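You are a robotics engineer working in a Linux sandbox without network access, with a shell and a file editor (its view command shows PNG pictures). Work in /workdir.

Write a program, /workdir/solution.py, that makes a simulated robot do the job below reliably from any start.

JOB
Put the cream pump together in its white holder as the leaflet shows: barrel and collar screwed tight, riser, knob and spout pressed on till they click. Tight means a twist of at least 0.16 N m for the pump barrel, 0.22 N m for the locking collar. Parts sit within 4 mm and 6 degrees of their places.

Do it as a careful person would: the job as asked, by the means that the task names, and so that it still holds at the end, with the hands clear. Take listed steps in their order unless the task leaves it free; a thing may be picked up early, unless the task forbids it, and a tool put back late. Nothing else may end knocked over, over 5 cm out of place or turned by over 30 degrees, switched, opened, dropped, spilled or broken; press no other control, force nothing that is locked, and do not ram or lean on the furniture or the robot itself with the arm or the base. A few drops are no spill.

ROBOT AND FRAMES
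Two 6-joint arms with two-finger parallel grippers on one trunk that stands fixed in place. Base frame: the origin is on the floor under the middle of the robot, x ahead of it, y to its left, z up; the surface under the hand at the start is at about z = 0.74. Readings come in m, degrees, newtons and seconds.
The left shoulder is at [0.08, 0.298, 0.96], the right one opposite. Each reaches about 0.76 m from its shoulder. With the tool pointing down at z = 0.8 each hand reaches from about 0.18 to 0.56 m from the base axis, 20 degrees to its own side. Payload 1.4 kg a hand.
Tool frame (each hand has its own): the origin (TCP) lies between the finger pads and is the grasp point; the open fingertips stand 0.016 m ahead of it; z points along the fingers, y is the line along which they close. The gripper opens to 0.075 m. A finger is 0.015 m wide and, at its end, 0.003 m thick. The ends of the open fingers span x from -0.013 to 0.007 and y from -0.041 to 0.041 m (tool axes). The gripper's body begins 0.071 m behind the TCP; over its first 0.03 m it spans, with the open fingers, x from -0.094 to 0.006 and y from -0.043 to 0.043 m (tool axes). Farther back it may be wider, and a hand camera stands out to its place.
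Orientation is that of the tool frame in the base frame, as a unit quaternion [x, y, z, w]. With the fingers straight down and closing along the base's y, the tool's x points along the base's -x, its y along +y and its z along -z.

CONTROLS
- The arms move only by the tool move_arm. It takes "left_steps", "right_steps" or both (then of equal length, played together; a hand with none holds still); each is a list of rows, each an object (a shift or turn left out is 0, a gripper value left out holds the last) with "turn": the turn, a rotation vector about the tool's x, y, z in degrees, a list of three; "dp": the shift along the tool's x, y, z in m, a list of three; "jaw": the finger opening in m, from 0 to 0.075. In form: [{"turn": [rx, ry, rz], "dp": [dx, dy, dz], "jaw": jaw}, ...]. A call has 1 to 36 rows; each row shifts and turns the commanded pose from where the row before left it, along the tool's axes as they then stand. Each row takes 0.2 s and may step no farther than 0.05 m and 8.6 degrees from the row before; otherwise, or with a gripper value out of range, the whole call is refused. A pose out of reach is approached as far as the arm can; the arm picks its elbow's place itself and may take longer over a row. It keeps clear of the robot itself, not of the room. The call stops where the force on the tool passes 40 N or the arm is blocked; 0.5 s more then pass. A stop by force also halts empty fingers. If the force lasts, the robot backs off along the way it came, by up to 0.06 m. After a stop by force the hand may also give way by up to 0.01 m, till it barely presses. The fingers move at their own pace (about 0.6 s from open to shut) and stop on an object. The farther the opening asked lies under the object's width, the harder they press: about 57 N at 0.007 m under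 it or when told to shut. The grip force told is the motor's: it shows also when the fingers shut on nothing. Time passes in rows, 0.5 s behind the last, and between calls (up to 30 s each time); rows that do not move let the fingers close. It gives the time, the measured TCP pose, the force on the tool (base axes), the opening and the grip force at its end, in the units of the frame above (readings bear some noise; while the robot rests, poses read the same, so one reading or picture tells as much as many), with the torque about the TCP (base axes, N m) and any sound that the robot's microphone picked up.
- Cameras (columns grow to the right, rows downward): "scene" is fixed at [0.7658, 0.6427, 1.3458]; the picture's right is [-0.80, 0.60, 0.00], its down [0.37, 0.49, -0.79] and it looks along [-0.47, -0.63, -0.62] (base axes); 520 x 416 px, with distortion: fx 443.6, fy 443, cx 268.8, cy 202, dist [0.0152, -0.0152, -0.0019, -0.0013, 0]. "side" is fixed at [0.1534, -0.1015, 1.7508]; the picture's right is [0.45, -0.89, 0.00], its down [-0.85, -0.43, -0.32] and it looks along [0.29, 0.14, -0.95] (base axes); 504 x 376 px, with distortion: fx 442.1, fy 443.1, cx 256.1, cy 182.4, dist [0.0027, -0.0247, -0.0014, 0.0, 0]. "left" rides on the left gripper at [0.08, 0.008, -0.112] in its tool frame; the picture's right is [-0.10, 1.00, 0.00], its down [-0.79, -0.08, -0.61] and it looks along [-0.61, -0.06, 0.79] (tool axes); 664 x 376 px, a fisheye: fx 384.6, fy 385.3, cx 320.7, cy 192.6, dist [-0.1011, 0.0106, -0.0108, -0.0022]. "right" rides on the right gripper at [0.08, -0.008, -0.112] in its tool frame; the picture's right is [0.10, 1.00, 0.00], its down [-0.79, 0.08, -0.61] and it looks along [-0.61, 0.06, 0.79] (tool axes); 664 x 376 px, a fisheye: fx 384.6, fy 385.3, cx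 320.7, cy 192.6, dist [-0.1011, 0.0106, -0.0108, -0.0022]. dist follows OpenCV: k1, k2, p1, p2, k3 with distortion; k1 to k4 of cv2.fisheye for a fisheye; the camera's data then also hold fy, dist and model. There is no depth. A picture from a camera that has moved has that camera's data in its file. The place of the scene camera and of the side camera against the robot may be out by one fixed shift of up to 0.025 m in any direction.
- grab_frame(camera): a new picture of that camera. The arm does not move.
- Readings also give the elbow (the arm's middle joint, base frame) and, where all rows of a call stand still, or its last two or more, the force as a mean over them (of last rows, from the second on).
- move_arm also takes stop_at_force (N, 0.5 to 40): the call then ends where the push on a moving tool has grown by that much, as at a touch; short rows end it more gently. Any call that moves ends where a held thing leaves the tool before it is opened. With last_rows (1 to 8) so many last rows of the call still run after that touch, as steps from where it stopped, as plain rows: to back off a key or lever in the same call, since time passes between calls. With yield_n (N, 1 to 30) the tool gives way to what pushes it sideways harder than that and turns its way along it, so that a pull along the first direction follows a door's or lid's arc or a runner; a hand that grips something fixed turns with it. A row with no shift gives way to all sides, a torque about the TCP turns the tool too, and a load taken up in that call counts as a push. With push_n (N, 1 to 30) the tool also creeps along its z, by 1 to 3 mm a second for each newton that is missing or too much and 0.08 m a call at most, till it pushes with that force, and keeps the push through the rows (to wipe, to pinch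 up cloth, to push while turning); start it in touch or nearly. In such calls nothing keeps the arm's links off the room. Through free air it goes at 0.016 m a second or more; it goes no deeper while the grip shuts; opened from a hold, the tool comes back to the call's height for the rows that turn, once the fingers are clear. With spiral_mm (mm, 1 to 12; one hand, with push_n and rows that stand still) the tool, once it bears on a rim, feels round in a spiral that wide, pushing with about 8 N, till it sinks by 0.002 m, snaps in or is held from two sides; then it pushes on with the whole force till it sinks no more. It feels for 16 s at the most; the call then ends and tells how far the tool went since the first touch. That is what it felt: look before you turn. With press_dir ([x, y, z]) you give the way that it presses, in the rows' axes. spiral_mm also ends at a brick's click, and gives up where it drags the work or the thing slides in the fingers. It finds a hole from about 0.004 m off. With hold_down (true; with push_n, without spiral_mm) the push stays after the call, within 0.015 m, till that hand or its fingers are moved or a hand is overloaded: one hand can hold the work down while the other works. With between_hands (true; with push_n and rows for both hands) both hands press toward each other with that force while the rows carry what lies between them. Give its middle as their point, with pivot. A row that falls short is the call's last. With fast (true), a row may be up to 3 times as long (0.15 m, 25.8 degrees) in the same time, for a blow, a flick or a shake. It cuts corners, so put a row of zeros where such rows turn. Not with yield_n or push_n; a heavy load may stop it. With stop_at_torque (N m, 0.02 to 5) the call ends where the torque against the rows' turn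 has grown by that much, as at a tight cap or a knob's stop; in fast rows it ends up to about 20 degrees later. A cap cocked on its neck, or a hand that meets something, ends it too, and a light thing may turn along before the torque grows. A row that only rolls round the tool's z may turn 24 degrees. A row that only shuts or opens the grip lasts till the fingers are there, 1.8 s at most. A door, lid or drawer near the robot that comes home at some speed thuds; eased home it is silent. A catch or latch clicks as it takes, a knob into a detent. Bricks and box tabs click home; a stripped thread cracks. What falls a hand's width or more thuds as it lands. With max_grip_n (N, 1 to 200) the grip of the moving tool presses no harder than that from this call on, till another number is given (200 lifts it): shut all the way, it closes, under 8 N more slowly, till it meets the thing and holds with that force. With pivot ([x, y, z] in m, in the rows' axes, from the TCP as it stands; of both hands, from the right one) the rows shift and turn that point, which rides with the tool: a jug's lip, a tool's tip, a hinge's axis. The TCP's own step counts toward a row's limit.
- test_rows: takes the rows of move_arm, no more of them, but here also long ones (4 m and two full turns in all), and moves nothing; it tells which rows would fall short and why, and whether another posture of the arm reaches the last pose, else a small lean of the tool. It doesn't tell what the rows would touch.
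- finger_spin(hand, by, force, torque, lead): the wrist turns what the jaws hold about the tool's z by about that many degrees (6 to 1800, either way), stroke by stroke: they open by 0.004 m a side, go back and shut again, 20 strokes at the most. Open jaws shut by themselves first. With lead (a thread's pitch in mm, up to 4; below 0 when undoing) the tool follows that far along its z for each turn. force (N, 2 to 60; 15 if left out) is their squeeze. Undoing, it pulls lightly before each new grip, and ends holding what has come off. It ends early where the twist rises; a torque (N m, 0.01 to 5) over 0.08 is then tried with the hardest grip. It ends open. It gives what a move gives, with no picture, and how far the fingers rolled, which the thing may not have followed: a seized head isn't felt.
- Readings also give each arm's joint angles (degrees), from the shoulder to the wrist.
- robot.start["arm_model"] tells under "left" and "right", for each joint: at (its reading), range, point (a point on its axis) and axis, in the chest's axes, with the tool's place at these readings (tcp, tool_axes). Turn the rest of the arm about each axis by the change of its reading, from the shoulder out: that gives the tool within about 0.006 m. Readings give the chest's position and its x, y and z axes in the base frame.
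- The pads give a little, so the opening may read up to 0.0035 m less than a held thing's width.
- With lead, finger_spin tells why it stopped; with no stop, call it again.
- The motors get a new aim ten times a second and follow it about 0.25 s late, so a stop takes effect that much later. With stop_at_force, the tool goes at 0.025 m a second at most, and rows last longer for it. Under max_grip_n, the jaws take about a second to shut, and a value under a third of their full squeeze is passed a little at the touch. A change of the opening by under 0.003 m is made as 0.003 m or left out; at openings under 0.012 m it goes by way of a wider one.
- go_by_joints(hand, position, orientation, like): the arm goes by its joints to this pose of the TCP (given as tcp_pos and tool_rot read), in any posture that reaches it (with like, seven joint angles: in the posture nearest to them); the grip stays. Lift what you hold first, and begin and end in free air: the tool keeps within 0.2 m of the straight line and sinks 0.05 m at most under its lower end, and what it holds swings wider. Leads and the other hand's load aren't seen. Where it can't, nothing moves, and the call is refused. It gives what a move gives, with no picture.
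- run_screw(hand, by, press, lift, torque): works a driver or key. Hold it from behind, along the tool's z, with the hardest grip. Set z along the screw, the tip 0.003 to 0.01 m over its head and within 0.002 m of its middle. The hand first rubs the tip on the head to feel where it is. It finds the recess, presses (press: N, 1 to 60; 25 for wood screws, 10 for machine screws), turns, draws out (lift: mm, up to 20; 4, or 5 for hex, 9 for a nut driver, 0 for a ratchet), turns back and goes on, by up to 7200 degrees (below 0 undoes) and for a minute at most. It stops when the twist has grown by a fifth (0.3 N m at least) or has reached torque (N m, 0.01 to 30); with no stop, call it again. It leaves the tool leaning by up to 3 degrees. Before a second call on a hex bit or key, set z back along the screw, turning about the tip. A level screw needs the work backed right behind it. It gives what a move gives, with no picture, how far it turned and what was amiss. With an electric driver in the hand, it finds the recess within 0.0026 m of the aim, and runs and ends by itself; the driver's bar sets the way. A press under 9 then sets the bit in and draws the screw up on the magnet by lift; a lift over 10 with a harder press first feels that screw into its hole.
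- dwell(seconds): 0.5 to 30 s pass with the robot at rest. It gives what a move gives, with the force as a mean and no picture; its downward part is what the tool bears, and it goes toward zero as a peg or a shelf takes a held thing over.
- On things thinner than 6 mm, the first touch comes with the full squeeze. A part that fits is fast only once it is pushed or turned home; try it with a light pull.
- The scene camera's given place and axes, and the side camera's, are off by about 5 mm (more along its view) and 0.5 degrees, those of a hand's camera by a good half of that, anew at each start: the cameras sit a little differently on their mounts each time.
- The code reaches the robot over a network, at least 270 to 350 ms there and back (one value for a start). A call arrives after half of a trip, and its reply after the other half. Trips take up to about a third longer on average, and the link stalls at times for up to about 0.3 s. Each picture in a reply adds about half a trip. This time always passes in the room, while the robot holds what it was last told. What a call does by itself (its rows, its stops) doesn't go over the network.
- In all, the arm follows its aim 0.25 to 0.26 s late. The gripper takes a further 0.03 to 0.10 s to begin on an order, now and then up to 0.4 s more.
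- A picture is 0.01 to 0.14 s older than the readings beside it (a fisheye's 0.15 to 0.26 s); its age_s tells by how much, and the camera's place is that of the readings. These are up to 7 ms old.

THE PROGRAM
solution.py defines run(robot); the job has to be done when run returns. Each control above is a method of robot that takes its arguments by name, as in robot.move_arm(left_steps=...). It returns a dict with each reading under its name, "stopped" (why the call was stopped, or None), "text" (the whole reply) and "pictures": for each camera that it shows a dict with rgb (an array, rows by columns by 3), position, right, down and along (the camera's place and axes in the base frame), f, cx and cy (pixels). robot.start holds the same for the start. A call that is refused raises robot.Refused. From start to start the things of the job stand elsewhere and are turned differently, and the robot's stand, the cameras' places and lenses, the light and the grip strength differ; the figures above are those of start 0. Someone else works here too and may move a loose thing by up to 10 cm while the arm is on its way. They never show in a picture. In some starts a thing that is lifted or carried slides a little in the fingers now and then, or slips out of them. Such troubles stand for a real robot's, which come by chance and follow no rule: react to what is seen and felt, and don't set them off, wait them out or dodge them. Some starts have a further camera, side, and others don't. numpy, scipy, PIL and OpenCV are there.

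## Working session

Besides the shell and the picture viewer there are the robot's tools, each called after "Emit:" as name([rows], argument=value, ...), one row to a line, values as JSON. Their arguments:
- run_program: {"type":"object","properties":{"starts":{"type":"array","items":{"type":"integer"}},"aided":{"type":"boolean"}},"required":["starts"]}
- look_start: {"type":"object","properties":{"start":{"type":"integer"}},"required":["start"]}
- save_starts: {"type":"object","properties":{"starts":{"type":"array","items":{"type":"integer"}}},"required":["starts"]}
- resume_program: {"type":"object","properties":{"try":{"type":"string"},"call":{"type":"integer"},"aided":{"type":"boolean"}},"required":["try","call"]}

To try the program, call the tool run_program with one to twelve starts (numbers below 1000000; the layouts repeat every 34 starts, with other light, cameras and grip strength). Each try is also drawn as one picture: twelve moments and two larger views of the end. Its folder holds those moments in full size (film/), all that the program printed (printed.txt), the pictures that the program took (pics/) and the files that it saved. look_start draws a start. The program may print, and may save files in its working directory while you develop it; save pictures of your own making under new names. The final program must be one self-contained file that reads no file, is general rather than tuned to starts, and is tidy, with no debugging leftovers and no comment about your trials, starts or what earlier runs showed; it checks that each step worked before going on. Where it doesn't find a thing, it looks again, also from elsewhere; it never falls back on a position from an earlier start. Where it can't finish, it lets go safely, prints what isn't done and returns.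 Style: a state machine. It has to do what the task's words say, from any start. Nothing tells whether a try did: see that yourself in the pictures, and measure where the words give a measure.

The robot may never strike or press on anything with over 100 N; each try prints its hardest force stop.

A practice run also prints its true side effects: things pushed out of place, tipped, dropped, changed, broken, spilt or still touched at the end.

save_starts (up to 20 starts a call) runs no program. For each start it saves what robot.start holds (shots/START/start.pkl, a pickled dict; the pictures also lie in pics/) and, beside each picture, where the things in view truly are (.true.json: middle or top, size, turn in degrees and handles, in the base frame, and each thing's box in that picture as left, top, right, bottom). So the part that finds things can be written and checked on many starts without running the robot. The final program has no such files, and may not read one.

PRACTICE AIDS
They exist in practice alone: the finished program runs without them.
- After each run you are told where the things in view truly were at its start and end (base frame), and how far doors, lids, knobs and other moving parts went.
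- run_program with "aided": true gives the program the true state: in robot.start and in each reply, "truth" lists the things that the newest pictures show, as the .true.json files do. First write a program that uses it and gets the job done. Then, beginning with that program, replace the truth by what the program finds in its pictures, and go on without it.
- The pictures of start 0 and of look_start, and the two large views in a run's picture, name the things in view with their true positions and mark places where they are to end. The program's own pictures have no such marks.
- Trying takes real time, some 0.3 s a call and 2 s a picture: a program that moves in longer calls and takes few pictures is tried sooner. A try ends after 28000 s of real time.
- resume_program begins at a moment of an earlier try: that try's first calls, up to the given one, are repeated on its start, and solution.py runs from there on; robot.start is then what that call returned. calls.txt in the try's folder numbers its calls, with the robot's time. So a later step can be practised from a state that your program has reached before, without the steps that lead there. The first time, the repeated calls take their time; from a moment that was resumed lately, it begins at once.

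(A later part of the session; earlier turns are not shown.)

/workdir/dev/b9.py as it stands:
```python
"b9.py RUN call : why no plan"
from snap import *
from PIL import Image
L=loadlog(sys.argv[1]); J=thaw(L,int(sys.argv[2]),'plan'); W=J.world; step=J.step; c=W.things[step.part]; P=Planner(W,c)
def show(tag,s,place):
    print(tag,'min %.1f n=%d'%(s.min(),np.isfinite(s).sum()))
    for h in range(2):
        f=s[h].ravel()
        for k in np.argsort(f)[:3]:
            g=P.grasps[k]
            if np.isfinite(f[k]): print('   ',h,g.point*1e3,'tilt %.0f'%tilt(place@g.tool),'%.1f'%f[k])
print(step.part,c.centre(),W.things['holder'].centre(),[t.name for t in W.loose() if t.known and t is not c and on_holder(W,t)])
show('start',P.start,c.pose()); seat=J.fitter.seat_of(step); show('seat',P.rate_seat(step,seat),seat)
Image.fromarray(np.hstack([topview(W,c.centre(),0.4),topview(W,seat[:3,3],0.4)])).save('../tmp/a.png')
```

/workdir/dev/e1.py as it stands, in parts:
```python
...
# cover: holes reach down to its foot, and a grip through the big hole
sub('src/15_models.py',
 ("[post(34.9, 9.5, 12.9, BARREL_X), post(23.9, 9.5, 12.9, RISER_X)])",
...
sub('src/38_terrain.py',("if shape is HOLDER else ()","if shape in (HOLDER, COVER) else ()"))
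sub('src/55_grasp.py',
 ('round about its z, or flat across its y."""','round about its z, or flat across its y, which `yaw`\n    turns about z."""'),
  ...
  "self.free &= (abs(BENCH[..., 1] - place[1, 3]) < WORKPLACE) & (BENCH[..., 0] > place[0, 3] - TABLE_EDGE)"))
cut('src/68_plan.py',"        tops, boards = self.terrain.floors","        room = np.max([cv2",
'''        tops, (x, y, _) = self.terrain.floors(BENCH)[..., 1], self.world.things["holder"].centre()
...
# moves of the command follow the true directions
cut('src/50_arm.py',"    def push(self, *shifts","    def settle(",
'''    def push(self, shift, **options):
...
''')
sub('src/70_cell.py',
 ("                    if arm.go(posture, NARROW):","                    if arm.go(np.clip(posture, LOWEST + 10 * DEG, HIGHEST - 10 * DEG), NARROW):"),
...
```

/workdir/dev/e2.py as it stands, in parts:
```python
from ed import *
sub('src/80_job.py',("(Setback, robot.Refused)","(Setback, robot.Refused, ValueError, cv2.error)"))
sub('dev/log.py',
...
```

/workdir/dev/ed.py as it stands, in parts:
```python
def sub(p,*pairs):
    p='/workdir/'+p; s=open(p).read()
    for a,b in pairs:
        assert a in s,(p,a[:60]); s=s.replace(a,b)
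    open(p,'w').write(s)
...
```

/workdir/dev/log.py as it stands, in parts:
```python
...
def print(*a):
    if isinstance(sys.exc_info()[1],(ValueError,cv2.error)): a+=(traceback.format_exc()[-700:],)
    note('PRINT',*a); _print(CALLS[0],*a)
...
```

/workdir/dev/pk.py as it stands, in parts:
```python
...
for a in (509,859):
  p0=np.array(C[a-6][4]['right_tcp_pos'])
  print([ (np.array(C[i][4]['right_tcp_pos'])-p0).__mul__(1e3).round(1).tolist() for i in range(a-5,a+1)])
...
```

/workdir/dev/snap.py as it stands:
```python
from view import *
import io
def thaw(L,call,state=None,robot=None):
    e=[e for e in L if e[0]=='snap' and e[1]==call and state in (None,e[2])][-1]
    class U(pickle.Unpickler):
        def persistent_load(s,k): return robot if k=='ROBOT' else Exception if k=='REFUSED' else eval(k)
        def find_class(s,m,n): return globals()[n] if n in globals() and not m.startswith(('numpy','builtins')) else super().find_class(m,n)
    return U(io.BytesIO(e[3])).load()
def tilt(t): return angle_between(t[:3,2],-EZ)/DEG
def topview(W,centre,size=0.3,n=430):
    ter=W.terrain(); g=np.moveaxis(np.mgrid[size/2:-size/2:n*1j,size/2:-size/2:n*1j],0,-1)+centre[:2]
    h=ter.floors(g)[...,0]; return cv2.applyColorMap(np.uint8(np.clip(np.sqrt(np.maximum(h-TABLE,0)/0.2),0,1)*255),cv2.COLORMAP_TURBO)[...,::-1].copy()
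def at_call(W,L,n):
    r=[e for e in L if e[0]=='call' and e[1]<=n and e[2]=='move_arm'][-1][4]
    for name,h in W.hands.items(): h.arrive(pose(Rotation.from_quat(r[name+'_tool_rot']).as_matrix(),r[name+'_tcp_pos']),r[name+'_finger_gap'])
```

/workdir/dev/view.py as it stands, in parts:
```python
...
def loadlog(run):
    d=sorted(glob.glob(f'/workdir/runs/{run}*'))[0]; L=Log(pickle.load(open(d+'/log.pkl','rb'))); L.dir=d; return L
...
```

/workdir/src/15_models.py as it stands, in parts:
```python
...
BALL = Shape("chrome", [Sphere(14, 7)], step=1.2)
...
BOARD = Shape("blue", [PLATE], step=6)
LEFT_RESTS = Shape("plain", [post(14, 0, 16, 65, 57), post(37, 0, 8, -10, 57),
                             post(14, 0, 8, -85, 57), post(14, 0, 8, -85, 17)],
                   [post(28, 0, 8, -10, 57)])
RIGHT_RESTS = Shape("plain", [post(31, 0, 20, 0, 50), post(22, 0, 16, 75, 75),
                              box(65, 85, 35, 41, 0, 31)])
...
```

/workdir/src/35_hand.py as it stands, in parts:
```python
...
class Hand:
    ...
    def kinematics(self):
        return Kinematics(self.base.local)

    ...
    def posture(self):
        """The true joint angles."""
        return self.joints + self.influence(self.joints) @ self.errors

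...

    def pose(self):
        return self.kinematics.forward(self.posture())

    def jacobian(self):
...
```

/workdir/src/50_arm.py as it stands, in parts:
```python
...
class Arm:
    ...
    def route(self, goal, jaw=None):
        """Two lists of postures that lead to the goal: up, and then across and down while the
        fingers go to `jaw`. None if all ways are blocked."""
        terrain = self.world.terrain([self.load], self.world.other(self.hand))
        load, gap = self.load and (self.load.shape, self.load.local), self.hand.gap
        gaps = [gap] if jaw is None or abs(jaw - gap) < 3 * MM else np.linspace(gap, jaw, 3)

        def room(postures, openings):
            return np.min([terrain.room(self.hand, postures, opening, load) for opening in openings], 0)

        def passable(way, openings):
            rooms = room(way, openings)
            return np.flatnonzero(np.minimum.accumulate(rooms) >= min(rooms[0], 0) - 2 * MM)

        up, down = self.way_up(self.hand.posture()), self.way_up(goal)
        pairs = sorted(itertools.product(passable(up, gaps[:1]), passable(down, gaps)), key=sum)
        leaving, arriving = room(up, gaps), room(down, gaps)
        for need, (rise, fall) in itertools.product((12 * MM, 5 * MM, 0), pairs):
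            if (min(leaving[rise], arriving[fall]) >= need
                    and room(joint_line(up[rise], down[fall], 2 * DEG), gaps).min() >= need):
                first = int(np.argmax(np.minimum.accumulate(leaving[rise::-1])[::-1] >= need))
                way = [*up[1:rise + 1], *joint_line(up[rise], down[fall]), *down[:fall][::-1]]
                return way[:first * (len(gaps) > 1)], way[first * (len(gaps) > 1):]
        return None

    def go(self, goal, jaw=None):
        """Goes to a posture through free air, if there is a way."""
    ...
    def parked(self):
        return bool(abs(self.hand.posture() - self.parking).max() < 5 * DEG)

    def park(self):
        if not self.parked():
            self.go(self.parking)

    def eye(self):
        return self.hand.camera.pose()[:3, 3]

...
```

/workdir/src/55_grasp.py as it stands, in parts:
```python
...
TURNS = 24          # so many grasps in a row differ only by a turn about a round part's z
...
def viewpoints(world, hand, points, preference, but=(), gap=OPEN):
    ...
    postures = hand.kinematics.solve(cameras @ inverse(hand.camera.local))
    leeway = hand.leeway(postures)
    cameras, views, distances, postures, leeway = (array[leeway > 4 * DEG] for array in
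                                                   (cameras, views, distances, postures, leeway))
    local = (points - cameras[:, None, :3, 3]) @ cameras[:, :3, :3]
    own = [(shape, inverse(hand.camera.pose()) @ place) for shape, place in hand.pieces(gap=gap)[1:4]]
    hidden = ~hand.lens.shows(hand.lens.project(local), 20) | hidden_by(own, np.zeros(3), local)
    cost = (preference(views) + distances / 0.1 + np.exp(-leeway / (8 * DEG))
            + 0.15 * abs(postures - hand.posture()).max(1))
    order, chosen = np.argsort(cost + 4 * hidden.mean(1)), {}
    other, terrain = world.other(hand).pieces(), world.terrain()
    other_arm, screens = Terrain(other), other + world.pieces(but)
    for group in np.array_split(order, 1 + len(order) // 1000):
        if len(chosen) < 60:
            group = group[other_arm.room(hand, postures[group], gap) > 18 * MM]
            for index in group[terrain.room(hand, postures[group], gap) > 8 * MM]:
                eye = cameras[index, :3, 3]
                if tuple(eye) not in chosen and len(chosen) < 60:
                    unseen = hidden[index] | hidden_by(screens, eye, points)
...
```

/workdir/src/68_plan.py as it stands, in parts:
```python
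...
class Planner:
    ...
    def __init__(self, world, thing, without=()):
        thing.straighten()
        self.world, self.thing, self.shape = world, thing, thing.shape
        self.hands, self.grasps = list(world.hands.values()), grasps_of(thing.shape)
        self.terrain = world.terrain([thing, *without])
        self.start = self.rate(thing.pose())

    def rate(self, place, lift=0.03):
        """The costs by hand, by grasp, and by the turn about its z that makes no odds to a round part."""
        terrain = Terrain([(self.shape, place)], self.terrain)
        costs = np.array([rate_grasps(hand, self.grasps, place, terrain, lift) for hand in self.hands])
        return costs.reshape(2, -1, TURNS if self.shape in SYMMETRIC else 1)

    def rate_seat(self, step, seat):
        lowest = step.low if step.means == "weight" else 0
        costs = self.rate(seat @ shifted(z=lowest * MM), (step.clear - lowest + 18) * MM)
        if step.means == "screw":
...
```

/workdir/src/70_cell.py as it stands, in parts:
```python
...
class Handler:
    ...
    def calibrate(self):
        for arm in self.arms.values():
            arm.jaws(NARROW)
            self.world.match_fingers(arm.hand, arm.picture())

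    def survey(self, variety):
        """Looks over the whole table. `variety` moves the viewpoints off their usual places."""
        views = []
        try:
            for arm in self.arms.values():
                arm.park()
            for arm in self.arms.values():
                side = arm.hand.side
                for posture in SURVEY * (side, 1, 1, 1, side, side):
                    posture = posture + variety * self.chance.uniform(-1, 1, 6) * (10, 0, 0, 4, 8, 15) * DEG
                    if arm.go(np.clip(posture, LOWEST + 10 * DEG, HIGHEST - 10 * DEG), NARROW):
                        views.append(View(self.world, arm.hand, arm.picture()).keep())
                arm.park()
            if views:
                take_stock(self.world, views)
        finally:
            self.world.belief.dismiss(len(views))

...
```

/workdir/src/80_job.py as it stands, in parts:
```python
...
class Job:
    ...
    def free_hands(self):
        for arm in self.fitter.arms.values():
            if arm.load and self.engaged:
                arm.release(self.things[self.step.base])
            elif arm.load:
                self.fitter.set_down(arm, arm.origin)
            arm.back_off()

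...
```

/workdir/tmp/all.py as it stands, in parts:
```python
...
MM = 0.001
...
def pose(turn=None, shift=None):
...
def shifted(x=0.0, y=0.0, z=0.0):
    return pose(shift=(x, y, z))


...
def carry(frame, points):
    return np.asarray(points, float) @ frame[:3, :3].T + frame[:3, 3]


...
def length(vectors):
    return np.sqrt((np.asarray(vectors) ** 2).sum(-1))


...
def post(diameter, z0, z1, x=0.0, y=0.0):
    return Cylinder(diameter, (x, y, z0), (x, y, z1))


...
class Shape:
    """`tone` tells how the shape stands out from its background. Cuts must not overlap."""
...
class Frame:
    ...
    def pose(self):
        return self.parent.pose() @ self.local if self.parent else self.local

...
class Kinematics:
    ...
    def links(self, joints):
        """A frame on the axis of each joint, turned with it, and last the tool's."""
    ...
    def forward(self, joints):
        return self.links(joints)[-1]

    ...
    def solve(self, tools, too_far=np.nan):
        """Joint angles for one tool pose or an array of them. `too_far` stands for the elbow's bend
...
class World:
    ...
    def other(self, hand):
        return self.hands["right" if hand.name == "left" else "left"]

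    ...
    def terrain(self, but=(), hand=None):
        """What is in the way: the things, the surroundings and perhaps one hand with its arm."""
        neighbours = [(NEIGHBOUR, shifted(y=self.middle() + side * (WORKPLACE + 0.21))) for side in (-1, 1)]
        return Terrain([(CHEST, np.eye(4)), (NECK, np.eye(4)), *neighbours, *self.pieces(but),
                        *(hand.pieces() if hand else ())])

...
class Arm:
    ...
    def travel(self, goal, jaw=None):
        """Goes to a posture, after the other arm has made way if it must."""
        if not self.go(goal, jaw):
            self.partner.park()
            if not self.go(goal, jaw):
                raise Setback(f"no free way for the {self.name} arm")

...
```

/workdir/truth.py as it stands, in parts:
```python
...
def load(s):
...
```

```bash
cd /workdir/dev && grep -n "PRINT\|  plan" ../runs/035_start63/notes.txt | cut -c1-190 | head -20; grep -n "PRINT\|  plan" ../runs/035_start65/notes.txt | cut -c1-190 | head -30; cat view.py | head -50; cat b10.py
```

```text
19:44   plan body [438. 415. 767.] t5 y-119 | left cost 3.0 at [35.  0. 33.] tilt 44>40 seat
45:83 PRINT The body is in place.
47:83 PRINT Setback: no way to bring the first ball.
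66:122 PRINT Setback: no way to bring the first ball.
85:160 PRINT Setback: no way to bring the first ball.
104:197 PRINT Setback: no way to bring the first ball.
106:197 PRINT Not done: first ball, second ball, barrel, riser, spring, plunger, cover, collar, knob, spout
19:44   plan second ball [362. -56. 764.] t0 y0 | right cost 1.1 at [0. 0. 7.] tilt 0>0 ('to', array([258., -28., 740.]), np.float64(1.0))
30:67   plan body [254. 203. 768.] t7 y-19 | left cost 2.2 at [35.  0. 33.] tilt 13>10 seat
62:117 PRINT The body is in place.
64:117   plan first ball [311.  27. 747.] t0 y0 | right cost 1.1 at [0. 0. 7.] tilt 0>0 seat
67:118 PRINT Setback: the left arm was stopped.
71:119 PRINT Setback: the left arm was stopped.
75:120 PRINT Setback: the left arm was stopped.
79:121 PRINT Setback: the left arm was stopped.
82:122 PRINT Setback: the left arm was stopped.
84:123 PRINT Setback: the left arm was stopped.
86:124 PRINT Setback: the left arm was stopped.
87:124 PRINT Not done: first ball, second ball, barrel, riser, spring, plunger, cover, collar, knob, spout
"view.py RUN call[,call..] [thing|-] [size]: overlays of logged fits (red=before, green/magenta=after)"
from lib import *
class Log(list): pass
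def loadlog(run):
    d=sorted(glob.glob(f'/workdir/runs/{run}*'))[0]; L=Log(pickle.load(open(d+'/log.pkl','rb'))); L.dir=d; return L
def picture_at(L,n):
    G=[e for e in L if e[0]=='call' and 'pictures' in e[4]]; k=next(k for k,e in enumerate(G) if e[1]>=n); cam,p=next(iter(G[k][4]['pictures'].items()))
    F=sorted(glob.glob(L.dir+'/pics/*.png'),key=lambda f:int(os.path.basename(f).split('_')[0]))[-len(G):]; assert F[k].endswith(cam+'.png')
    return Picture({**p,'rgb':cv2.imread(F[k])[...,::-1].copy()},None)
def draw(L,n,focus=None,size=None,px=480,plain=False):
    n=next(e[1] for e in L if e[0]=='call' and e[1]>=n and 'pictures' in e[4]); p=picture_at(L,n); F=[e for e in L if e[0]=='fit' and e[1]==n]
    lab=f'{n} '+' '.join(f'{e[3][:6]}:{e[6]:.2f}' for e in F)
    if not F: return p.rgb,lab
    hand=inverse(F[0][8])@F[0][10]; scr=[(PALM,hand)]+[(FINGERS[s],hand@shifted(y=s*F[0][9]/2)) for s in (-1,1)]
    e=next((e for e in F if e[3]==focus),F[-1]); sh=SHAPES[e[3]]
    if focus=='-':
        im=cv2.resize(p.rgb,None,fx=1.4,fy=1.4,interpolation=cv2.INTER_CUBIC)
        for e in F:
            o=seen_outline(p,SHAPES[e[3]],e[5],scr)
            for u in (p.project(carry(e[5],o.points))+.5)*1.4-.5: cv2.circle(im,tuple((u*16).astype(int)),12,(0,255,0) if e[6]>0.4 else (255,0,0),-1,cv2.LINE_AA,4)
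        return im,lab
    return zoom(p,carry(e[5],sh.centre),size or sh.radius*2.3,px,[] if plain else [(SHAPES[f[3]],f[5]) for f in F],scr+[(SHAPES[f[3]],f[5]) for f in F],F[0][8][2,:3],0.7),lab
if __name__=='__main__':
    L=loadlog(sys.argv[1]); focus=sys.argv[3] if len(sys.argv)>3 else None; size=float(sys.argv[4]) if len(sys.argv)>4 else None
    R=[draw(L,int(n.rstrip('p')),focus,size,plain=n.endswith('p')) for n in sys.argv[2].split(',')]
    grid([r[0] for r in R],2 if focus=='-' else 4,'/workdir/tmp/a.png',1,[r[1] for r in R])
from snap import *
L=loadlog('035_start61'); J=thaw(L,44,'plan'); W=J.world; c=W.things['collar']; P=Planner(W,c); ter=Terrain([(c.shape,c.pose())],P.terrain)
print('start44',P.start.min(), [(t.name,(t.centre()*1e3).round()) for t in W.known() if length(t.centre()-c.centre())<0.15])
J=thaw(L,726,'plan'); W=J.world; c=W.things['collar']; P=Planner(W,c); ter=Terrain([(c.shape,c.pose())],P.terrain)
tools=c.pose()@np.array([g.tool for g in P.grasps]); names=['cam','palm','f-','f+','upper','fore','wrist']
for h in W.hands.values():
    q=h.kinematics.solve(tools); lw=h.leeway(q); tl=np.arccos(-tools[:,2,2]); ok=np.flatnonzero((lw>3*DEG)&(tl<50*DEG))
    R=np.array([ter.clearance(carry_all(pl,s.skin)).min(1) for s,pl in h.pieces(q[ok],0.0615)]).T*1e3
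    print(h.name,len(ok))
    for k in np.argsort(-R.min(1))[:5]: print('  tilt %.0f'%np.degrees(tl[ok[k]]),np.degrees(q[ok[k]]).round(),dict(zip(names,R[k].round().astype(int).tolist())))
L=loadlog('035_start65'); J=thaw(L,117,'plan'); W=J.world
for n in (117,118,119):
    at_call(W,L,n); l,r=W.hands.values()
    D=np.array([[ min(t.distance(carry(inverse(tp)@sp,s.skin)).min(),s.distance(carry(inverse(sp)@tp,t.skin)).min()) for t,tp in r.pieces()] for s,sp in l.pieces()])
    i,j=np.unravel_index(D.argmin(),D.shape); print(n,'left',names[i],'right',names[j],'%.0f'%(D.min()*1e3),np.degrees(l.posture()).round(),np.degrees(r.posture()).round(),l.pose()[:3,3],r.pose()[:3,3])
```

```bash
cd /workdir/dev && python b9.py 035_start63 83; cat z1.py; python z1.py 035_start63 "first ball" 0.035; python - <<'E'
import json,glob
f=sorted(glob.glob('/workdir/shots/29/pics/*.true.json'))
seen=set()
for x in f:
    for t in json.load(open(x)) if isinstance(json.load(open(x)),list) else json.load(open(x)).get('things',[]):
        n=t.get('name')
        if n not in seen: seen.add(n); print({k:v for k,v in t.items() if k!='box'})
E
```

```text
first ball [0.528 0.25  0.755] [0.538 0.005 0.75 ] []
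start min inf n=0
seat min 1.3 n=158
    0 [0. 0. 7.] tilt 30 1.3
    0 [0. 0. 7.] tilt 30 1.3
    0 [0. 0. 7.] tilt 30 1.3
    1 [0. 0. 7.] tilt 30 1.4
    1 [0. 0. 7.] tilt 30 1.4
    1 [0. 0. 7.] tilt 40 1.5
"z1.py RUN plancall thing : crops of a thing in the first survey's views"
from surv import *
from PIL import Image
L=loadlog(sys.argv[1]); W,views=replay_log(L); take_stock(W,views); t=W.things[sys.argv[2]]; out=[]
for v in sorted(views,key=lambda v:length(carry(seen(v.camera,t),t.shape.centre))):
    c=carry(seen(v.camera,t),t.shape.centre)
    if v.picture.shows(v.picture.project(c),15) and not hidden_by(v.robot,np.zeros(3),c):
        out.append(cv2.resize(patch_of(v.picture,c,int(sys.argv[3]))[0],(300,300),interpolation=cv2.INTER_CUBIC))
print(carry(inverse(W.things['left board'].pose()),t.centre())*1e3)
Image.fromarray(np.hstack(out[:4])).save('../tmp/a.png')
{'name': 'valve body', 'centre': [0.437, 0.408, 0.767], 'size': [0.11, 0.052, 0.041], 'yaw': -119.0, 'tilt': 6, 'foot_top_z': [0.74, 0.793]}
{'name': 'valve ball', 'centre': [0.628, 0.19, 0.747], 'size': [0.014, 0.014, 0.014], 'yaw': -168.0, 'tilt': 0, 'foot_top_z': [0.74, 0.754]}
{'name': 'return spring', 'centre': [0.417, 0.215, 0.775], 'size': [0.024, 0.024, 0.055], 'yaw': 10.0, 'tilt': 0, 'foot_top_z': [0.748, 0.803]}
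{'name': 'pump plunger', 'centre': [0.382, 0.269, 0.785], 'size': [0.026, 0.026, 0.075], 'yaw': 33.0, 'tilt': 0, 'foot_top_z': [0.748, 0.823]}
{'name': 'cover plate', 'centre': [0.533, -0.193, 0.754], 'size': [0.12, 0.056, 0.013], 'yaw': 20.0, 'tilt': 0, 'foot_top_z': [0.748, 0.761]}
{'name': 'pump barrel', 'centre': [0.367, 0.129, 0.764], 'size': [0.041, 0.041, 0.101], 'yaw': -161.0, 'tilt': 97, 'foot_top_z': [0.732, 0.796]}
{'name': 'riser tube', 'centre': [0.527, -0.286, 0.808], 'size': [0.022, 0.022, 0.121], 'yaw': -94.0, 'tilt': 0, 'foot_top_z': [0.748, 0.869]}
{'name': 'locking collar', 'centre': [0.365, -0.364, 0.757], 'size': [0.049, 0.049, 0.02], 'yaw': -54.0, 'tilt': 17, 'foot_top_z': [0.737, 0.777]}
{'name': 'pump knob', 'centre': [0.621, -0.072, 0.752], 'size': [0.036, 0.036, 0.024], 'yaw': -82.0, 'tilt': 0, 'foot_top_z': [0.74, 0.764]}
{'name': 'pump spout', 'centre': [0.522, -0.361, 0.779], 'size': [0.025, 0.074, 0.028], 'yaw': -94.0, 'tilt': 1, 'foot_top_z': [0.764, 0.794]}
{'name': 'drying board', 'centre': [0.462, 0.254, 0.752], 'size': [0.24, 0.2, 0.024], 'yaw': -109.0, 'tilt': 0, 'foot_top_z': [0.74, 0.764]}
{'name': 'yellow price ticket', 'centre': [0.5, -0.729, 0.77], 'size': [0.032, 0.003, 0.04], 'yaw': -90.0, 'tilt': 0, 'foot_top_z': [0.75, 0.79]}
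{'name': 'green plug', 'centre': [0.35, 0.558, 0.747], 'size': [0.014, 0.014, 0.068], 'yaw': -90.0, 'tilt': 90, 'foot_top_z': [0.74, 0.754]}
{'name': 'red plug', 'centre': [0.434, 0.558, 0.747], 'size': [0.014, 0.014, 0.068], 'yaw': -90.0, 'tilt': 90, 'foot_top_z': [0.74, 0.754]}Traceback (most recent call last):
  File "/workdir/dev/z1.py", line 8, in <module>
    out.append(cv2.resize(patch_of(v.picture,c,int(sys.argv[3]))[0],(300,300),interpolation=cv2.INTER_CUBIC))
                                               ~~~^^^^^^^^^^^^^
ValueError: invalid literal for int() with base 10: '0.035'
```

```bash
cd /workdir/dev && python z1.py 035_start63 "first ball" 35
```

```text
[-11.579  63.393   7.011]
```

View /workdir/tmp/a.png

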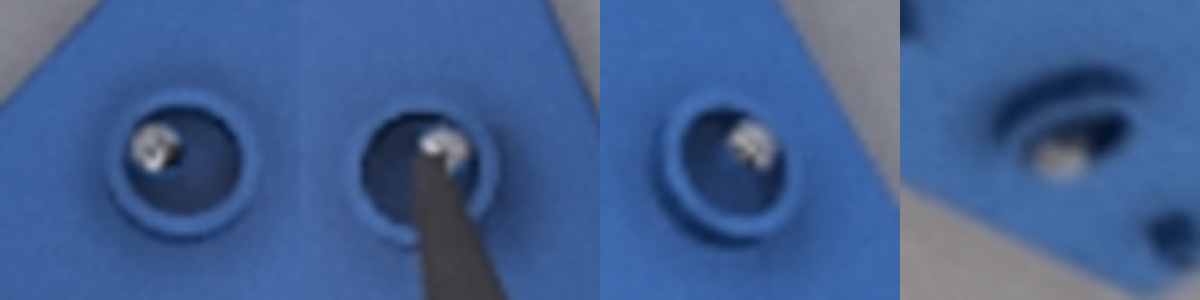

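```bash
cd /workdir/dev && cat > g1.py <<'E'
from snap import *
K={n:Kinematics(shifted(0.06,0.3*s,0.96)) for n,s in (('left',1),('right',-1))}
def poly(n,r):
    T=pose(Rotation.from_quat(r[n+'_tool_rot']).as_matrix(),r[n+'_tcp_pos']); q=K[n].solve(T,0); F=K[n].links(q)
    P=[F[1][:3,3],F[2][:3,3],F[3][:3,3],F[4][:3,3],carry(T,(-0.044,0,-0.06)),T[:3,3]]
    return [np.linspace(a,b,12) for a,b in zip(P,P[1:])]
names=['upper','fore','wrist','motor','finger']; best={}
for d in sorted(glob.glob('/workdir/runs/03[345]_start*')):
    try: L=pickle.load(open(d+'/log.pkl','rb'))
    except Exception: continue
    for e in L:
        if e[0]=='call' and e[2]=='move_arm' and 'left_tcp_pos' in e[4]:
            r=e[4]
            if length(np.subtract(r['left_tcp_pos'],r['right_tcp_pos']))>0.4: continue
            A,B=poly('left',r),poly('right',r)
            D=np.array([[length(a[:,None]-b).min() for b in B] for a in A]); D=np.minimum(D,D.T)
            stop='other arm' in str(r.get('stopped'))+r.get('text','')
            if stop: print(d[-11:],e[1],'STOP',r['stopped'],(D*1e3).round().astype(int).tolist())
            else:
                for i in range(5):
                    for j in range(i,5): best.setdefault((names[i],names[j]),[]).append((round(D[i,j]*1e3),d[-2:],e[1]))
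for k,v in best.items():
    seen={}
    for x in sorted(v): seen.setdefault(x[1],x[0])
    print(k,list(seen.items())[:5])
E
python g1.py | cut -c1-330 | tail -22
```

```text
('upper', 'upper') [('79', 372), ('52', 380), ('73', 381), ('65', 386), ('50', 387)]
('upper', 'fore') [('65', 181), ('38', 200), ('52', 201), ('73', 223), ('79', 225)]
('upper', 'wrist') [('65', 174), ('38', 197), ('52', 201), ('79', 220), ('73', 223)]
('upper', 'motor') [('65', 175), ('38', 200), ('52', 220), ('79', 220), ('57', 225)]
('upper', 'finger') [('79', 204), ('65', 219), ('67', 230), ('73', 243), ('61', 248)]
('fore', 'fore') [('52', 173), ('65', 179), ('38', 186), ('79', 202), ('54', 205)]
('fore', 'wrist') [('65', 168), ('52', 173), ('79', 175), ('38', 180), ('50', 190)]
('fore', 'motor') [('67', 140), ('61', 156), ('40', 168), ('65', 168), ('79', 169)]
('fore', 'finger') [('67', 140), ('73', 143), ('61', 156), ('40', 168), ('49', 170)]
('wrist', 'wrist') [('79', 195), ('38', 201), ('53', 202), ('56', 203), ('49', 207)]
('wrist', 'motor') [('67', 129), ('53', 137), ('34', 138), ('46', 152), ('61', 158)]
('wrist', 'finger') [('67', 126), ('53', 137), ('34', 138), ('73', 143), ('61', 151)]
('motor', 'motor') [('34', 119), ('55', 124), ('53', 128), ('67', 130), ('73', 143)]
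('motor', 'finger') [('79', 93), ('52', 104), ('77', 108), ('34', 109), ('50', 109)]
('finger', 'finger') [('79', 31), ('52', 66), ('44', 77), ('61', 91), ('77', 91)]
```

```bash
cd /workdir/dev && python - <<'E'
exec(open('g1.py').read().split("names=")[0])
L=loadlog('035_start65')
for e in L:
    if e[0]=='call' and 114<=e[1]<=121 and e[2]=='move_arm':
        r=e[4]; A,B=poly('left',r),poly('right',r)
        D=np.array([[length(a[:,None]-b).min() for b in B] for a in A])
        print(e[1],list(e[3].keys()),[len(v) for v in e[3].values() if isinstance(v,list)],r['stopped'],r.get('text','')[:300].replace('\n',' '))
        print((D*1e3).round().astype(int).tolist(), r['left_joint angles'],r['right_joint angles'],r['left_elbow'],r['right_elbow'])
E
```

```text
114 ['left_steps'] [1] None 
[[388, 392, 496, 505, 505], [198, 191, 267, 271, 278], [198, 191, 260, 240, 240], [227, 223, 258, 210, 186], [296, 289, 264, 183, 140]] [59.6, 53.4, 0.0, 71.0, 47.9, 99.2, -107.1] [5.8, 50.0, 0.0, 73.4, 55.0, 55.4, -51.2] [0.177, 0.1001, 1.1172] [0.2811, -0.277, 1.1301]
115 ['left_steps'] [1] None 
[[387, 392, 496, 505, 506], [197, 190, 267, 271, 279], [197, 190, 260, 240, 240], [225, 221, 257, 209, 186], [295, 288, 262, 181, 140]] [59.7, 53.5, 0.0, 70.5, 48.4, 99.3, -107.1] [5.8, 50.0, 0.0, 73.4, 55.0, 55.4, -51.2] [0.177, 0.1001, 1.1172] [0.2811, -0.277, 1.1301]
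116 ['left_steps'] [4] None 
[[398, 401, 507, 519, 519], [186, 179, 268, 286, 302], [186, 179, 259, 252, 255], [207, 199, 250, 207, 197], [270, 257, 240, 167, 142]] [59.6, 50.0, 0.0, 67.7, 54.2, 99.3, -107.2] [5.8, 50.0, 0.0, 73.4, 55.0, 55.4, -51.2] [0.172, 0.1081, 1.1299] [0.2811, -0.277, 1.1301]
118 ['left_steps'] [36] None 
[[408, 410, 518, 532, 532], [181, 180, 293, 330, 365], [174, 168, 263, 285, 307], [176, 168, 240, 228, 230], [220, 199, 208, 170, 170]] [59.4, 46.8, 0.0, 52.7, 72.0, 99.3, -107.4] [5.8, 50.1, 0.0, 73.4, 55.0, 55.4, -51.2] [0.1679, 0.1172, 1.1412] [0.2811, -0.277, 1.1301]
119 ['left_steps'] [36] None 
[[407, 410, 518, 531, 532], [181, 180, 293, 330, 365], [174, 168, 263, 285, 307], [176, 168, 240, 228, 230], [220, 199, 208, 170, 170]] [59.4, 46.8, 0.0, 52.7, 72.0, 99.3, -107.4] [5.8, 50.1, 0.0, 73.4, 55.0, 55.4, -51.2] [0.1679, 0.1172, 1.1412] [0.2809, -0.2771, 1.1288]
120 ['left_steps'] [36] None 
[[407, 410, 518, 531, 532], [181, 180, 293, 330, 365], [174, 168, 263, 286, 307], [175, 168, 240, 228, 230], [219, 198, 208, 170, 170]] [59.4, 46.8, 0.0, 52.7, 72.0, 99.3, -107.4] [5.8, 50.1, 0.0, 73.4, 55.0, 55.4, -51.2] [0.1679, 0.1172, 1.1412] [0.2809, -0.2771, 1.1288]
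121 ['left_steps'] [36] None 
[[407, 410, 518, 531, 532], [181, 180, 293, 330, 365], [174, 168, 263, 286, 307], [175, 168, 240, 228, 230], [219, 198, 208, 170, 170]] [59.4, 46.8, 0.0, 52.7, 72.0, 99.3, -107.4] [5.8, 50.1, 0.0, 73.4, 55.0, 55.4, -51.2] [0.1679, 0.1172, 1.1412] [0.2809, -0.2771, 1.1288]
```

```bash
cd /workdir/dev && python - <<'E'
from ed import *
sub('src/35_hand.py',('''    def pose(self):
        return self.kinematics.forward(self.posture())
''','''    def spacing(self, postures, other):
        """By how much the forearm and wrist are farther from the other arm's than they must be."""
        def axis(hand, joints):
            elbow, wrist, yaw = (link[..., :3, 3] for link in hand.kinematics.links(joints)[2:5])
            return np.stack([*np.linspace(elbow, wrist, 6), yaw], -2)

        return length(axis(self, postures)[:, :, None] - axis(other, other.posture())).min((1, 2)) - 0.168

    def pose(self):
        return self.kinematics.forward(self.posture())
'''))
sub('src/50_arm.py',('''            return np.min([terrain.room(self.hand, postures, opening, load) for opening in openings], 0)
''','''            return np.min([self.hand.spacing(postures, self.partner.hand),
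                           *(terrain.room(self.hand, postures, opening, load) for opening in openings)], 0)
'''),('self.world.terrain([self.load], self.world.other(self.hand))','self.world.terrain([self.load], self.partner.hand)'),
('''        if not self.parked():
            self.go(self.parking)
''','''        """Goes out of the way, if need be after the other arm."""
        if not (self.parked() or self.go(self.parking) or self.partner.load):
            self.partner.go(self.partner.parking)
            self.go(self.parking)
'''))
sub('src/55_grasp.py',('''            + 0.15 * abs(postures - hand.posture()).max(1))
''','''            + 0.15 * abs(postures - hand.posture()).max(1)
            + 6 * np.exp(-hand.spacing(postures, world.other(hand)) / 0.02))
'''))
sub('src/70_cell.py',('''    def survey(self, variety):''','''    def park(self):
        """Parks both arms, and one that was just stopped last."""
        for arm in sorted(self.arms.values(), key=lambda arm: arm.halted):
            arm.park()

    def survey(self, variety):'''),('''            for arm in self.arms.values():
                arm.park()
            for arm in self.arms.values():
                side''','''            self.park()
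            for arm in self.arms.values():
                side'''))
sub('src/80_job.py',('''                for arm in self.fitter.arms.values():
                    arm.park()
''','''                self.fitter.park()
'''))
sub('src/15_models.py',('''LEFT_RESTS = Shape("plain", [post(14, 0, 16, 65, 57), post(37, 0, 8, -10, 57),
                             post(14, 0, 8, -85, 57), post(14, 0, 8, -85, 17)],
                   [post(28, 0, 8, -10, 57)])
''','''RING = (-10, 57)    # a rest on the left board; it counts as lower than it is, as fingertips may bear on it
LEFT_RESTS = Shape("plain", [post(14, 0, 16, 65, 57), post(37, 0, 5.5, *RING),
                             post(14, 0, 8, -85, 57), post(14, 0, 8, -85, 17)],
                   [post(28, 0, 5.5, *RING)])
'''))
sub('src/68_plan.py',('''        self.start = self.rate(thing.pose())
''','''        self.start = self.rate(thing.pose())
        if self.shape is BALL:
            self.start += self.snags()

    def snags(self):
        """A ball in the ring is pinched from on the rim, and so the fingers must close along the wall."""
        place = self.thing.pose()
        out = place[:3, 3] - carry(self.world.things["left board"].pose(), np.r_[RING, 0] * MM)
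        closing = (place @ np.array([grasp.tool for grasp in self.grasps]))[:, :3, 1]
        return (length(out) < 0.014) * (closing @ out / (2 * MM)).reshape(-1, TURNS) ** 2
'''))
E
python b9.py 035_start63 83; grep -n "PRINT\|  plan" ../runs/035_start77/notes.txt | cut -c1-170 | head -20;  awk '$1>=160 && $1<=260' ../runs/035_start77/notes.txt | cut -c1-170 | head -60
```

```text
first ball [0.528 0.25  0.755] [0.538 0.005 0.75 ] []
start min 8.6 n=12
    0 [0. 0. 7.] tilt 0 8.6
    0 [0. 0. 7.] tilt 0 9.6
    0 [0. 0. 7.] tilt 0 10.6
seat min 1.3 n=158
    0 [0. 0. 7.] tilt 30 1.3
    0 [0. 0. 7.] tilt 30 1.3
    0 [0. 0. 7.] tilt 30 1.3
    1 [0. 0. 7.] tilt 30 1.4
    1 [0. 0. 7.] tilt 30 1.4
    1 [0. 0. 7.] tilt 40 1.5
19:44   plan first ball [438. -54. 753.] t0 y0 | right cost 2.0 at [0. 0. 7.] tilt 10>10 ('to', array([314., -40., 740.]), np.float64(1.0))
30:65   plan body [301. 232. 768.] t1 y-54 | right cost 2.4 at [35.  0. 33.] tilt 31>30 seat
52:94 PRINT The body is in place.
54:94   plan first ball [312. -41. 745.] t0 y0 | right cost 1.5 at [0. 0. 7.] tilt 0>0 seat
76:124 PRINT The first ball is in place.
78:124   plan second ball [557. 246. 747.] t0 y0 | left cost 3.0 at [0. 0. 7.] tilt 30>30 seat
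100:155 PRINT The second ball is in place.
102:155   plan barrel [556. -38. 761.] t90 y-88 | right cost 5.5 at [ 0.  0. 70.] tilt 40>50 seat
124:190 PRINT Setback: no room to turn the barrel.
146:313 PRINT The barrel is in place.
148:313   plan riser [ 475. -323.  811.] t1 y-157 | right cost 1.1 at [ 0.  0. 94.] tilt 20>20 seat
174:363 PRINT The riser is in place.
176:363   plan spring [355.  18. 767.] t0 y-11 | right cost 1.0 at [ 0.  0. 45.] tilt 20>20 seat
208:421 PRINT The spring is in place.
210:421   plan plunger [ 352. -120.  777.] t0 y-156 | right cost 1.0 at [ 0.  0. 53.] tilt 20>20 seat
236:464 PRINT The plunger is in place.
238:464   plan cover [ 554. -444.  753.] t9 y6 | right cost 7.9 at [3. 0. 8.] tilt 23>20 ('to', array([322., -21., 740.]), np.float64(1.0))
249:490   plan cover [322. -19. 748.] t1 y90 | right cost 2.4 at [3. 0. 8.] tilt 10>10 seat
284:562 PRINT The cover is in place.
286:562   plan collar [ 287. -118.  749.] t0 y16 | right cost 3.0 at [ 0.  0. 12.] tilt 20>20 seat
162     look r barrel 0.72/146 barrel [558. -39. 761.] t90 y-89
164     look r barrel 0.66/153 barrel [557. -40. 761.] t91 y-89
165   < grip strain [ 0.5 -0.5  0.3] F [-6. -3.  2.] gap 40.3 off [-0.1  0.   0.2 -0.  -1.1  0.6]
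167     look r barrel 0.61/162 [-97.2  98.1 -45.7 -52.3   0.5  50.8]
167 == insert barrel t=363 cpu=87 mem=388
169     look r barrel 0.58/161 [-98.5  99.1 -44.  -50.5   0.1  53.3]
170     look r body 0.41/31 barrel 0.57/161 [  0.7   0.8 -74.8 -27.3   0.6  45.8]
171   < watch left True
172     look l body 0.60/70 barrel 0.62/56 [  1.7   1.1 -74.5 -26.1   1.9  48.4]
176     look r body 0.42/30 barrel 0.62/162 [ -0.9  -0.5 -74.8 -27.9   0.2  37.3]
177     look l body 0.54/57 barrel 0.59/53 [ -0.7  -0.6 -74.7 -28.    0.4  38.2]
181     look r body 0.41/35 barrel 0.61/162 [ -0.3  -0.1 -75.  -29.6  -1.4  37.6]
182     look l body 0.54/56 barrel 0.63/54 [ -0.2  -0.2 -74.9 -29.6  -1.4  37.7]
184     look r body 0.41/33 barrel 0.61/161 [ -0.3  -0.1 -74.9 -29.7  -0.8  38.4]
185     look l body 0.52/58 barrel 0.60/54 [ -0.2  -0.1 -74.9 -29.8  -0.7  38.4]
186   < align None [-0.1 -0.1  0.   0.  -0.3 18.4] strain [0.1 0.1 0.1] F [ 4.  1. -3.] gap 40.3
186   < offer None [-0.1 -0.1  0.   0.  -0.3 18.4] strain [0.1 0.1 0.1] F [ 4.  1. -3.] gap 40.3
189   < lower True [-0.1  0.3 -0.  -1.2 -0.4  9.9] strain [0.6 0.3 2.9] F [-1. -0.  0.] gap 40.3
189 == fasten barrel t=396 cpu=91 mem=388
190 PRINT Setback: no room to turn the barrel.
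190 == recover barrel t=402 cpu=91 mem=388
190 == check barrel t=402 cpu=91 mem=388
195   < watch right True
196     look r body 0.71/62 barrel 0.68/133 [  0.4  -0.2   0.  -28.9   1.6  28.1]
197   < watch right True
198     look r body 0.62/46 barrel 0.63/127 [ -0.   -0.2   0.  -29.3   0.2  29.6]
199   < watch right True
200     look r body 0.68/44 barrel 0.66/93 [ -0.7   0.6   0.  -28.9   1.   27.7]
200   < measure True [-0.7  0.6 -0.   0.1  1.   7.5] strain [0.5 0.1 0. ] F [-1. -1.  2.] gap 74.9
200 == regrip barrel t=430 cpu=95 mem=388
202     look r barrel 0.59/110 barrel [441. -71. 827.] t0 y53
204     look r barrel 0.64/148 barrel [441. -71. 827.] t0 y53
206     look r barrel 0.65/157 barrel [441. -71. 827.] t0 y53
210   < grip strain [1.  0.2 0.8] F [-4. -2.  0.] gap 40.0 off [ 0.1  0.1 -0.  -1.2  0.7 -0.6]
210 == fasten barrel t=445 cpu=97 mem=388
```

```bash
cd /workdir/dev && awk '$1>=500 && $1<=720' ../runs/035_start82/notes.txt | grep -v "    look\|^[0-9]*      " | cut -c1-170 | head -60
```

```text
500   < align None [-0.   0.2 -0.  -0.3 -0.1 62.6] strain [-0.1  0.1 -0.2] F [ 4.  2. -1.] gap 55.2
500   < offer None [-0.   0.2 -0.  -0.3 -0.1 62.6] strain [-0.1  0.1 -0.2] F [ 4.  2. -1.] gap 55.2
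508   > peck [ 0.5 -0.1  0.1  1.  -0.1 30.9] strain [-0.1 -1.   4.4] F [-7. -4.  1.] gap 55.2
524   < align None [-0.4 -0.1 -0.1  1.1 -1.2 34.7] strain [-0.4 -0.4 -0.8] F [ 5.  3. -1.] gap 55.2
525   < peck True [ 0.2  0.1  0.2 -0.7  0.8 27.3] strain [0.7 0.7 0.8] F [-1. -0.  1.] gap 55.2
529   > peck [ 0.3  0.3  0.3 -0.7 -0.1 15. ] strain [-0.2  0.7  4.8] F [5. 2. 6.] gap 55.2
548   < align None [-0.1 -0.1 -0.2 -0.3  0.6 21.6] strain [0.3 0.1 0.3] F [-6. -4. -2.] gap 55.2
572   < peck False [ 1.2  0.1  0.2  0.5 -0.2 13.1] strain [ 6.7 -1.4  3.7] F [4. 2. 9.] gap 55.2
572   < lower False [ 1.2  0.1  0.2  0.5 -0.2 13.1] strain [ 6.7 -1.4  3.7] F [4. 2. 9.] gap 55.2
577   < watch left True
578 PRINT Setback: out of the right arm's reach.
578 == recover cover t=1051 cpu=136 mem=414
592 == survey cover t=1071 cpu=137 mem=414
632 == plan cover t=1181 cpu=147 mem=414
632   plan cover [ 567. -233.  747.] t2 y-68 | right cost 5.1 at [-25.   0.   8.] tilt 11>10 seat
632 == fetch cover t=1181 cpu=148 mem=414
641   < grip strain [ 0.1 -0.2 -0.2] F [10.  2.  1.] gap 55.5 off [-0.   0.1 -0.  -0.3 -0.   0.3]
643 == insert cover t=1206 cpu=150 mem=414
647   < watch left True
663   < align None [-0.1  0.  -0.2  0.   0.3 63. ] strain [ 0.2 -0.   0. ] F [5. 4. 0.] gap 55.5
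663   < offer None [-0.1  0.  -0.2  0.   0.3 63. ] strain [ 0.2 -0.   0. ] F [5. 4. 0.] gap 55.5
671   > peck [ 0.4 -0.1  0.1  0.5  0.3 30.4] strain [-0.1 -0.5  4.2] F [5. 4. 6.] gap 55.5
686   < align None [-0.   0.1  0.1 -0.2  0.5 35.6] strain [0.2 0.1 0.1] F [-3. -1. -2.] gap 55.5
688   < peck True [ 0.   0.4 -0.1 -0.7  0.5 26.8] strain [ 0.9 -0.4  1.8] F [2. 1. 0.] gap 55.5
695   < lower True [ 0.3  0.5 -0.1 -1.3  0.6  2. ] strain [0.7 0.3 3.3] F [5. 1. 6.] gap 55.5
695 == fasten cover t=1270 cpu=154 mem=414
695 == check cover t=1270 cpu=154 mem=414
699   < measure True [ 3.1  9.  -0.3 -1.6  0.4  0.8] strain [ 0.2  0.1 -0.3] F [ 1.  2. -3.] gap 66.7
699 == advance cover t=1275 cpu=154 mem=414
699 PRINT The cover is in place.
699 == plan collar t=1275 cpu=154 mem=414
699   plan collar [ 322. -182.  750.] t1 y-55 | right cost 3.0 at [ 0.  0. 12.] tilt 21>20 seat
699 == fetch collar t=1275 cpu=155 mem=414
708   < grip strain [ 0.7 -0.3 -0.1] F [-1.  0.  1.] gap 47.4 off [ 0.   0.1  0.2 -0.3  0.2 -1. ]
710 == insert collar t=1297 cpu=157 mem=414
714   < watch left True
```

```bash
cd /workdir/dev && awk '$1>=630 && $1<=726' ../runs/035_start61/notes.txt | grep -v "    look\|^[0-9]*      " | cut -c1-150 | head -40; echo; grep -n "spout" ../runs/035_start67/notes.txt | head -3 >/dev/null; awk '/plan spout/{f=1} f' ../runs/035_start67/notes.txt | grep -v "    look\|^[0-9]*      " | cut -c1-150 | head -30; awk '/plan spring/{f=1} /spring is in/{f=0} f' ../runs/035_start79/notes.txt | grep -v "    look\|^[0-9]*      " | cut -c1-150 | head -30
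```

```text
630 == plan cover t=996 cpu=116 mem=380
630   plan cover [ 363. -261.  756.] t1 y-90 | right cost 1.8 at [3. 0. 8.] tilt 9>10 seat
630 == fetch cover t=996 cpu=117 mem=380
637   < grip strain [0.7 1.3 0.3] F [-2. -1.  1.] gap 55.7 off [-0.   0.  -0.   2.4 -0.  -0.9]
639 == insert cover t=1013 cpu=118 mem=380
643   < watch left True
656   < align None [ 0.  -0.1 -0.2  0.5  0.3 61.9] strain [ 0.1 -0.2 -0.4] F [ 0.  0. -1.] gap 55.7
656   < offer None [ 0.  -0.1 -0.2  0.5  0.3 61.9] strain [ 0.1 -0.2 -0.4] F [ 0.  0. -1.] gap 55.7
661   > peck [ 0.3  0.1 -0.   0.1  0.5 46.7] strain [0.3 0.2 4.1] F [-1. -0.  0.] gap 55.7
674   < align None [-0.  -0.  -0.2  0.1  0.  53.1] strain [ 0.  -0.   0.1] F [2. 1. 0.] gap 55.7
675   < peck True [-0.2 -0.  -0.2  0.8 -0.3 44. ] strain [-0.3 -0.7  2.1] F [1. 0. 2.] gap 55.7
683   > peck [-0.2 -0.  -0.1  0.9  0.1 16.8] strain [ 0.1 -0.7  4.1] F [4. 2. 8.] gap 55.7
697   < align None [ 0.2  0.1  0.  -0.6  0.7 21.4] strain [0.3 0.2 0.5] F [-4. -2. -1.] gap 55.7
701   < peck True [ 0.4  0.2 -0.1 -0.8 -0.7 15.5] strain [0.9 2.  3.4] F [ 4.  3. 10.] gap 55.7
702   > peck [ 0.4  0.2 -0.1 -0.4 -0.6 14.2] strain [1.  1.5 4.7] F [ 2.  1. 10.] gap 55.7
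718   < align None [ 0.1 -0.2 -0.  -0.6  0.4 16.9] strain [0.1 0.3 0.1] F [ 1. -0. -1.] gap 55.7
719   < peck True [ 0.1 -0.2 -0.1  0.5  1.   9.8] strain [ 1.  -0.4  1.8] F [-0.  1.  1.] gap 55.7
722   < lower True [ 0.1 -0.1 -0.1  0.4  0.5  1. ] strain [ 0.5 -0.3  4. ] F [2. 2. 8.] gap 55.7
722 == fasten cover t=1108 cpu=126 mem=380
722 == check cover t=1108 cpu=126 mem=380
726   < measure True [-0.5  9.7  0.  -1.7  0.1 -0.1] strain [ 0.  -0.3  0.1] F [-0. -0. -2.] gap 66.6
726 == advance cover t=1112 cpu=126 mem=380
726 PRINT The cover is in place.
726 == plan collar t=1112 cpu=126 mem=380
726 PRINT Setback: no way to bring the collar.
726 == recover collar t=1112 cpu=127 mem=380
726 == survey collar t=1112 cpu=128 mem=380

727 == plan spout t=1236 cpu=127 mem=382
727   plan spout [ 424. -397.  779.] t1 y-89 | right cost 1.2 at [ 0.  0. 17.] tilt 19>20 seat
727 == fetch spout t=1236 cpu=128 mem=382
738   < grip strain [ 1.  -0.7  1.3] F [-4.  2. -1.] gap 23.8 off [-0.1 -0.   0.   0.1 -0.2 -0.5]
740 == insert spout t=1254 cpu=129 mem=382
744   < watch left True
759   < align None [ 0.1 -0.2  0.   0.2  0.1 20. ] strain [ 0.  -0.1 -0.2] F [4. 2. 0.] gap 23.8
759   < offer None [ 0.1 -0.2  0.   0.2  0.1 20. ] strain [ 0.  -0.1 -0.2] F [4. 2. 0.] gap 23.8
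762   > peck [ 0.3 -0.  -0.1  0.9  1.  11.2] strain [ 0.9 -0.8  5.2] F [4. 2. 8.] gap 23.8
775   < align None [-0.   0.1 -0.  -0.2  0.2 18.6] strain [ 0.4 -0.1  0. ] F [-3. -3. -1.] gap 23.8
799   < peck False [-0.1  0.1 -0.3  1.5 -1.6 10.9] strain [ 1.9 -1.6  4.3] F [ 3.  2. 10.] gap 23.8
799   < lower False [-0.1  0.1 -0.3  1.5 -1.6 10.9] strain [ 1.9 -1.6  4.3] F [ 3.  2. 10.] gap 23.8
804   < watch left True
820   < align None [-0.1  0.1 -0.2  0.5 -0.1 20.3] strain [ 0.3 -0.4 -0.3] F [-1. -1. -1.] gap 23.8
820   < offer None [-0.1  0.1 -0.2  0.5 -0.1 20.3] strain [ 0.3 -0.4 -0.3] F [-1. -1. -1.] gap 23.8
823   > peck [ 0.2  0.1 -0.2  0.6 -0.3 11.5] strain [ 0.1 -0.5  5.5] F [ 3.  2. 11.] gap 23.8
835   < align None [-0.2  0.1 -0.   0.2  0.2 17.1] strain [ 0.1 -0.1 -0.2] F [6. 4. 1.] gap 23.8
837   < peck True [-0.   0.3 -0.1  0.9  0.1  6.5] strain [ 0.5 -0.3  1.1] F [0. 0. 2.] gap 23.8
839   < lower True [-0.   0.2 -0.   0.   0.2  1.2] strain [0.6 0.7 2.2] F [-5. -3. -0.] gap 23.8
839 == fasten spout t=1394 cpu=139 mem=382
854   > move_arm None heard: snap
854   < press None [-0.3 -0.1  0.   0.7 -0.1 -3.4] strain [ 8.6  6.  12.9] F [-5. -2. 19.] gap 23.8
854 == check spout t=1411 cpu=139 mem=382
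858   < measure True [ 0.7 -0.2 -0.5  0.2  0.4  0.4] strain [0.6 0.1 0.1] F [5. 4. 1.] gap 34.8
858 == advance spout t=1415 cpu=139 mem=382
858 PRINT The spout is in place.
858 == finish  t=1415 cpu=139 mem=382
860 PRINT The pump is together.
356 == plan spring t=659 cpu=84 mem=379
356   plan spring [215. 176. 768.] t0 y-26 | left cost 1.8 at [ 0.  0. 45.] tilt 20>20 seat
356 == fetch spring t=659 cpu=85 mem=379
364   < grip strain [-0.4  0.3  0.1] F [ 1. -1.  2.] gap 22.6 off [-0.   0.   0.3  0.   0.  -0.9]
366 == insert spring t=675 cpu=86 mem=379
370   < watch right True
389   < align None [-0.  -0.2 -0.   0.6  0.  98. ] strain [-0.1  0.  -0.4] F [ 4. -6.  2.] gap 22.6
389   < offer None [-0.  -0.2 -0.   0.6  0.  98. ] strain [-0.1  0.  -0.4] F [ 4. -6.  2.] gap 22.6
392   > peck [-0.3 -0.1 -0.   2.  -1.5 85.2] strain [-0.6  2.   4.9] F [ 2. -6.  9.] gap 22.6
400   < align None [-0.  -0.   0.  -0.2  0.3 90.7] strain [-0.  -0.2  0.1] F [-3.  3. -2.] gap 22.6
424   < peck False [-0.2  0.2 -0.   1.5  1.1 81.5] strain [0.9 2.2 4.3] F [ 3. -6.  8.] gap 22.6
424   < lower False [-0.2  0.2 -0.   1.5  1.1 81.5] strain [0.9 2.2 4.3] F [ 3. -6.  8.] gap 22.6
429   < watch right True
448   < align None [-0.3  0.1  0.   0.3 -0.2 99. ] strain [-0.2  0.1  0. ] F [ 4. -7.  2.] gap 22.6
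448   < offer None [-0.3  0.1  0.   0.3 -0.2 99. ] strain [-0.2  0.1  0. ] F [ 4. -7.  2.] gap 22.6
452   > peck [-0.9  0.3  0.   0.8 -1.9 80.5] strain [-0.   1.5  5.3] F [ 2. -5.  8.] gap 22.6
469   < align None [ 0.1  0.   0.  -0.1  0.4 89.1] strain [-0.  -0.1  0.6] F [-3.  5. -2.] gap 22.6
492   < peck True [-0.7 -0.1 -0.  -0.1 -3.9 78.5] strain [-2.9  4.1  2.4] F [ 3. -6.  1.] gap 22.6
495   > peck [-0.7 -0.1  0.  -0.1 -2.6 72. ] strain [-3.6  3.   4.5] F [-0. -0.  2.] gap 22.6
514   < align None [-0.6 -0.  -0.  -0.8 -1.3 76.6] strain [ 0.4  0.  -1.1] F [ 3. -1.  3.] gap 22.6
515   < peck True [-0.1  0.   0.  -0.4 -0.8 65.1] strain [ 0.7  0.3 -3.2] F [ 1. -1.  2.] gap 22.6
516   < lower True [-0.3  0.2  0.  -0.8 -1.4 61.8] strain [ 1.1  0.6 -0.2] F [ 2. -3.  5.] gap 22.6
516 == fasten spring t=886 cpu=97 mem=379
516 == check spring t=886 cpu=97 mem=379
520   < watch left True
521   < measure True [ 0. -0.  0.  0. -0.  0.] strain [-0.2 -1.   0.1] F [-0.  1.  1.] gap 74.9
521 == advance spring t=895 cpu=98 mem=379
```

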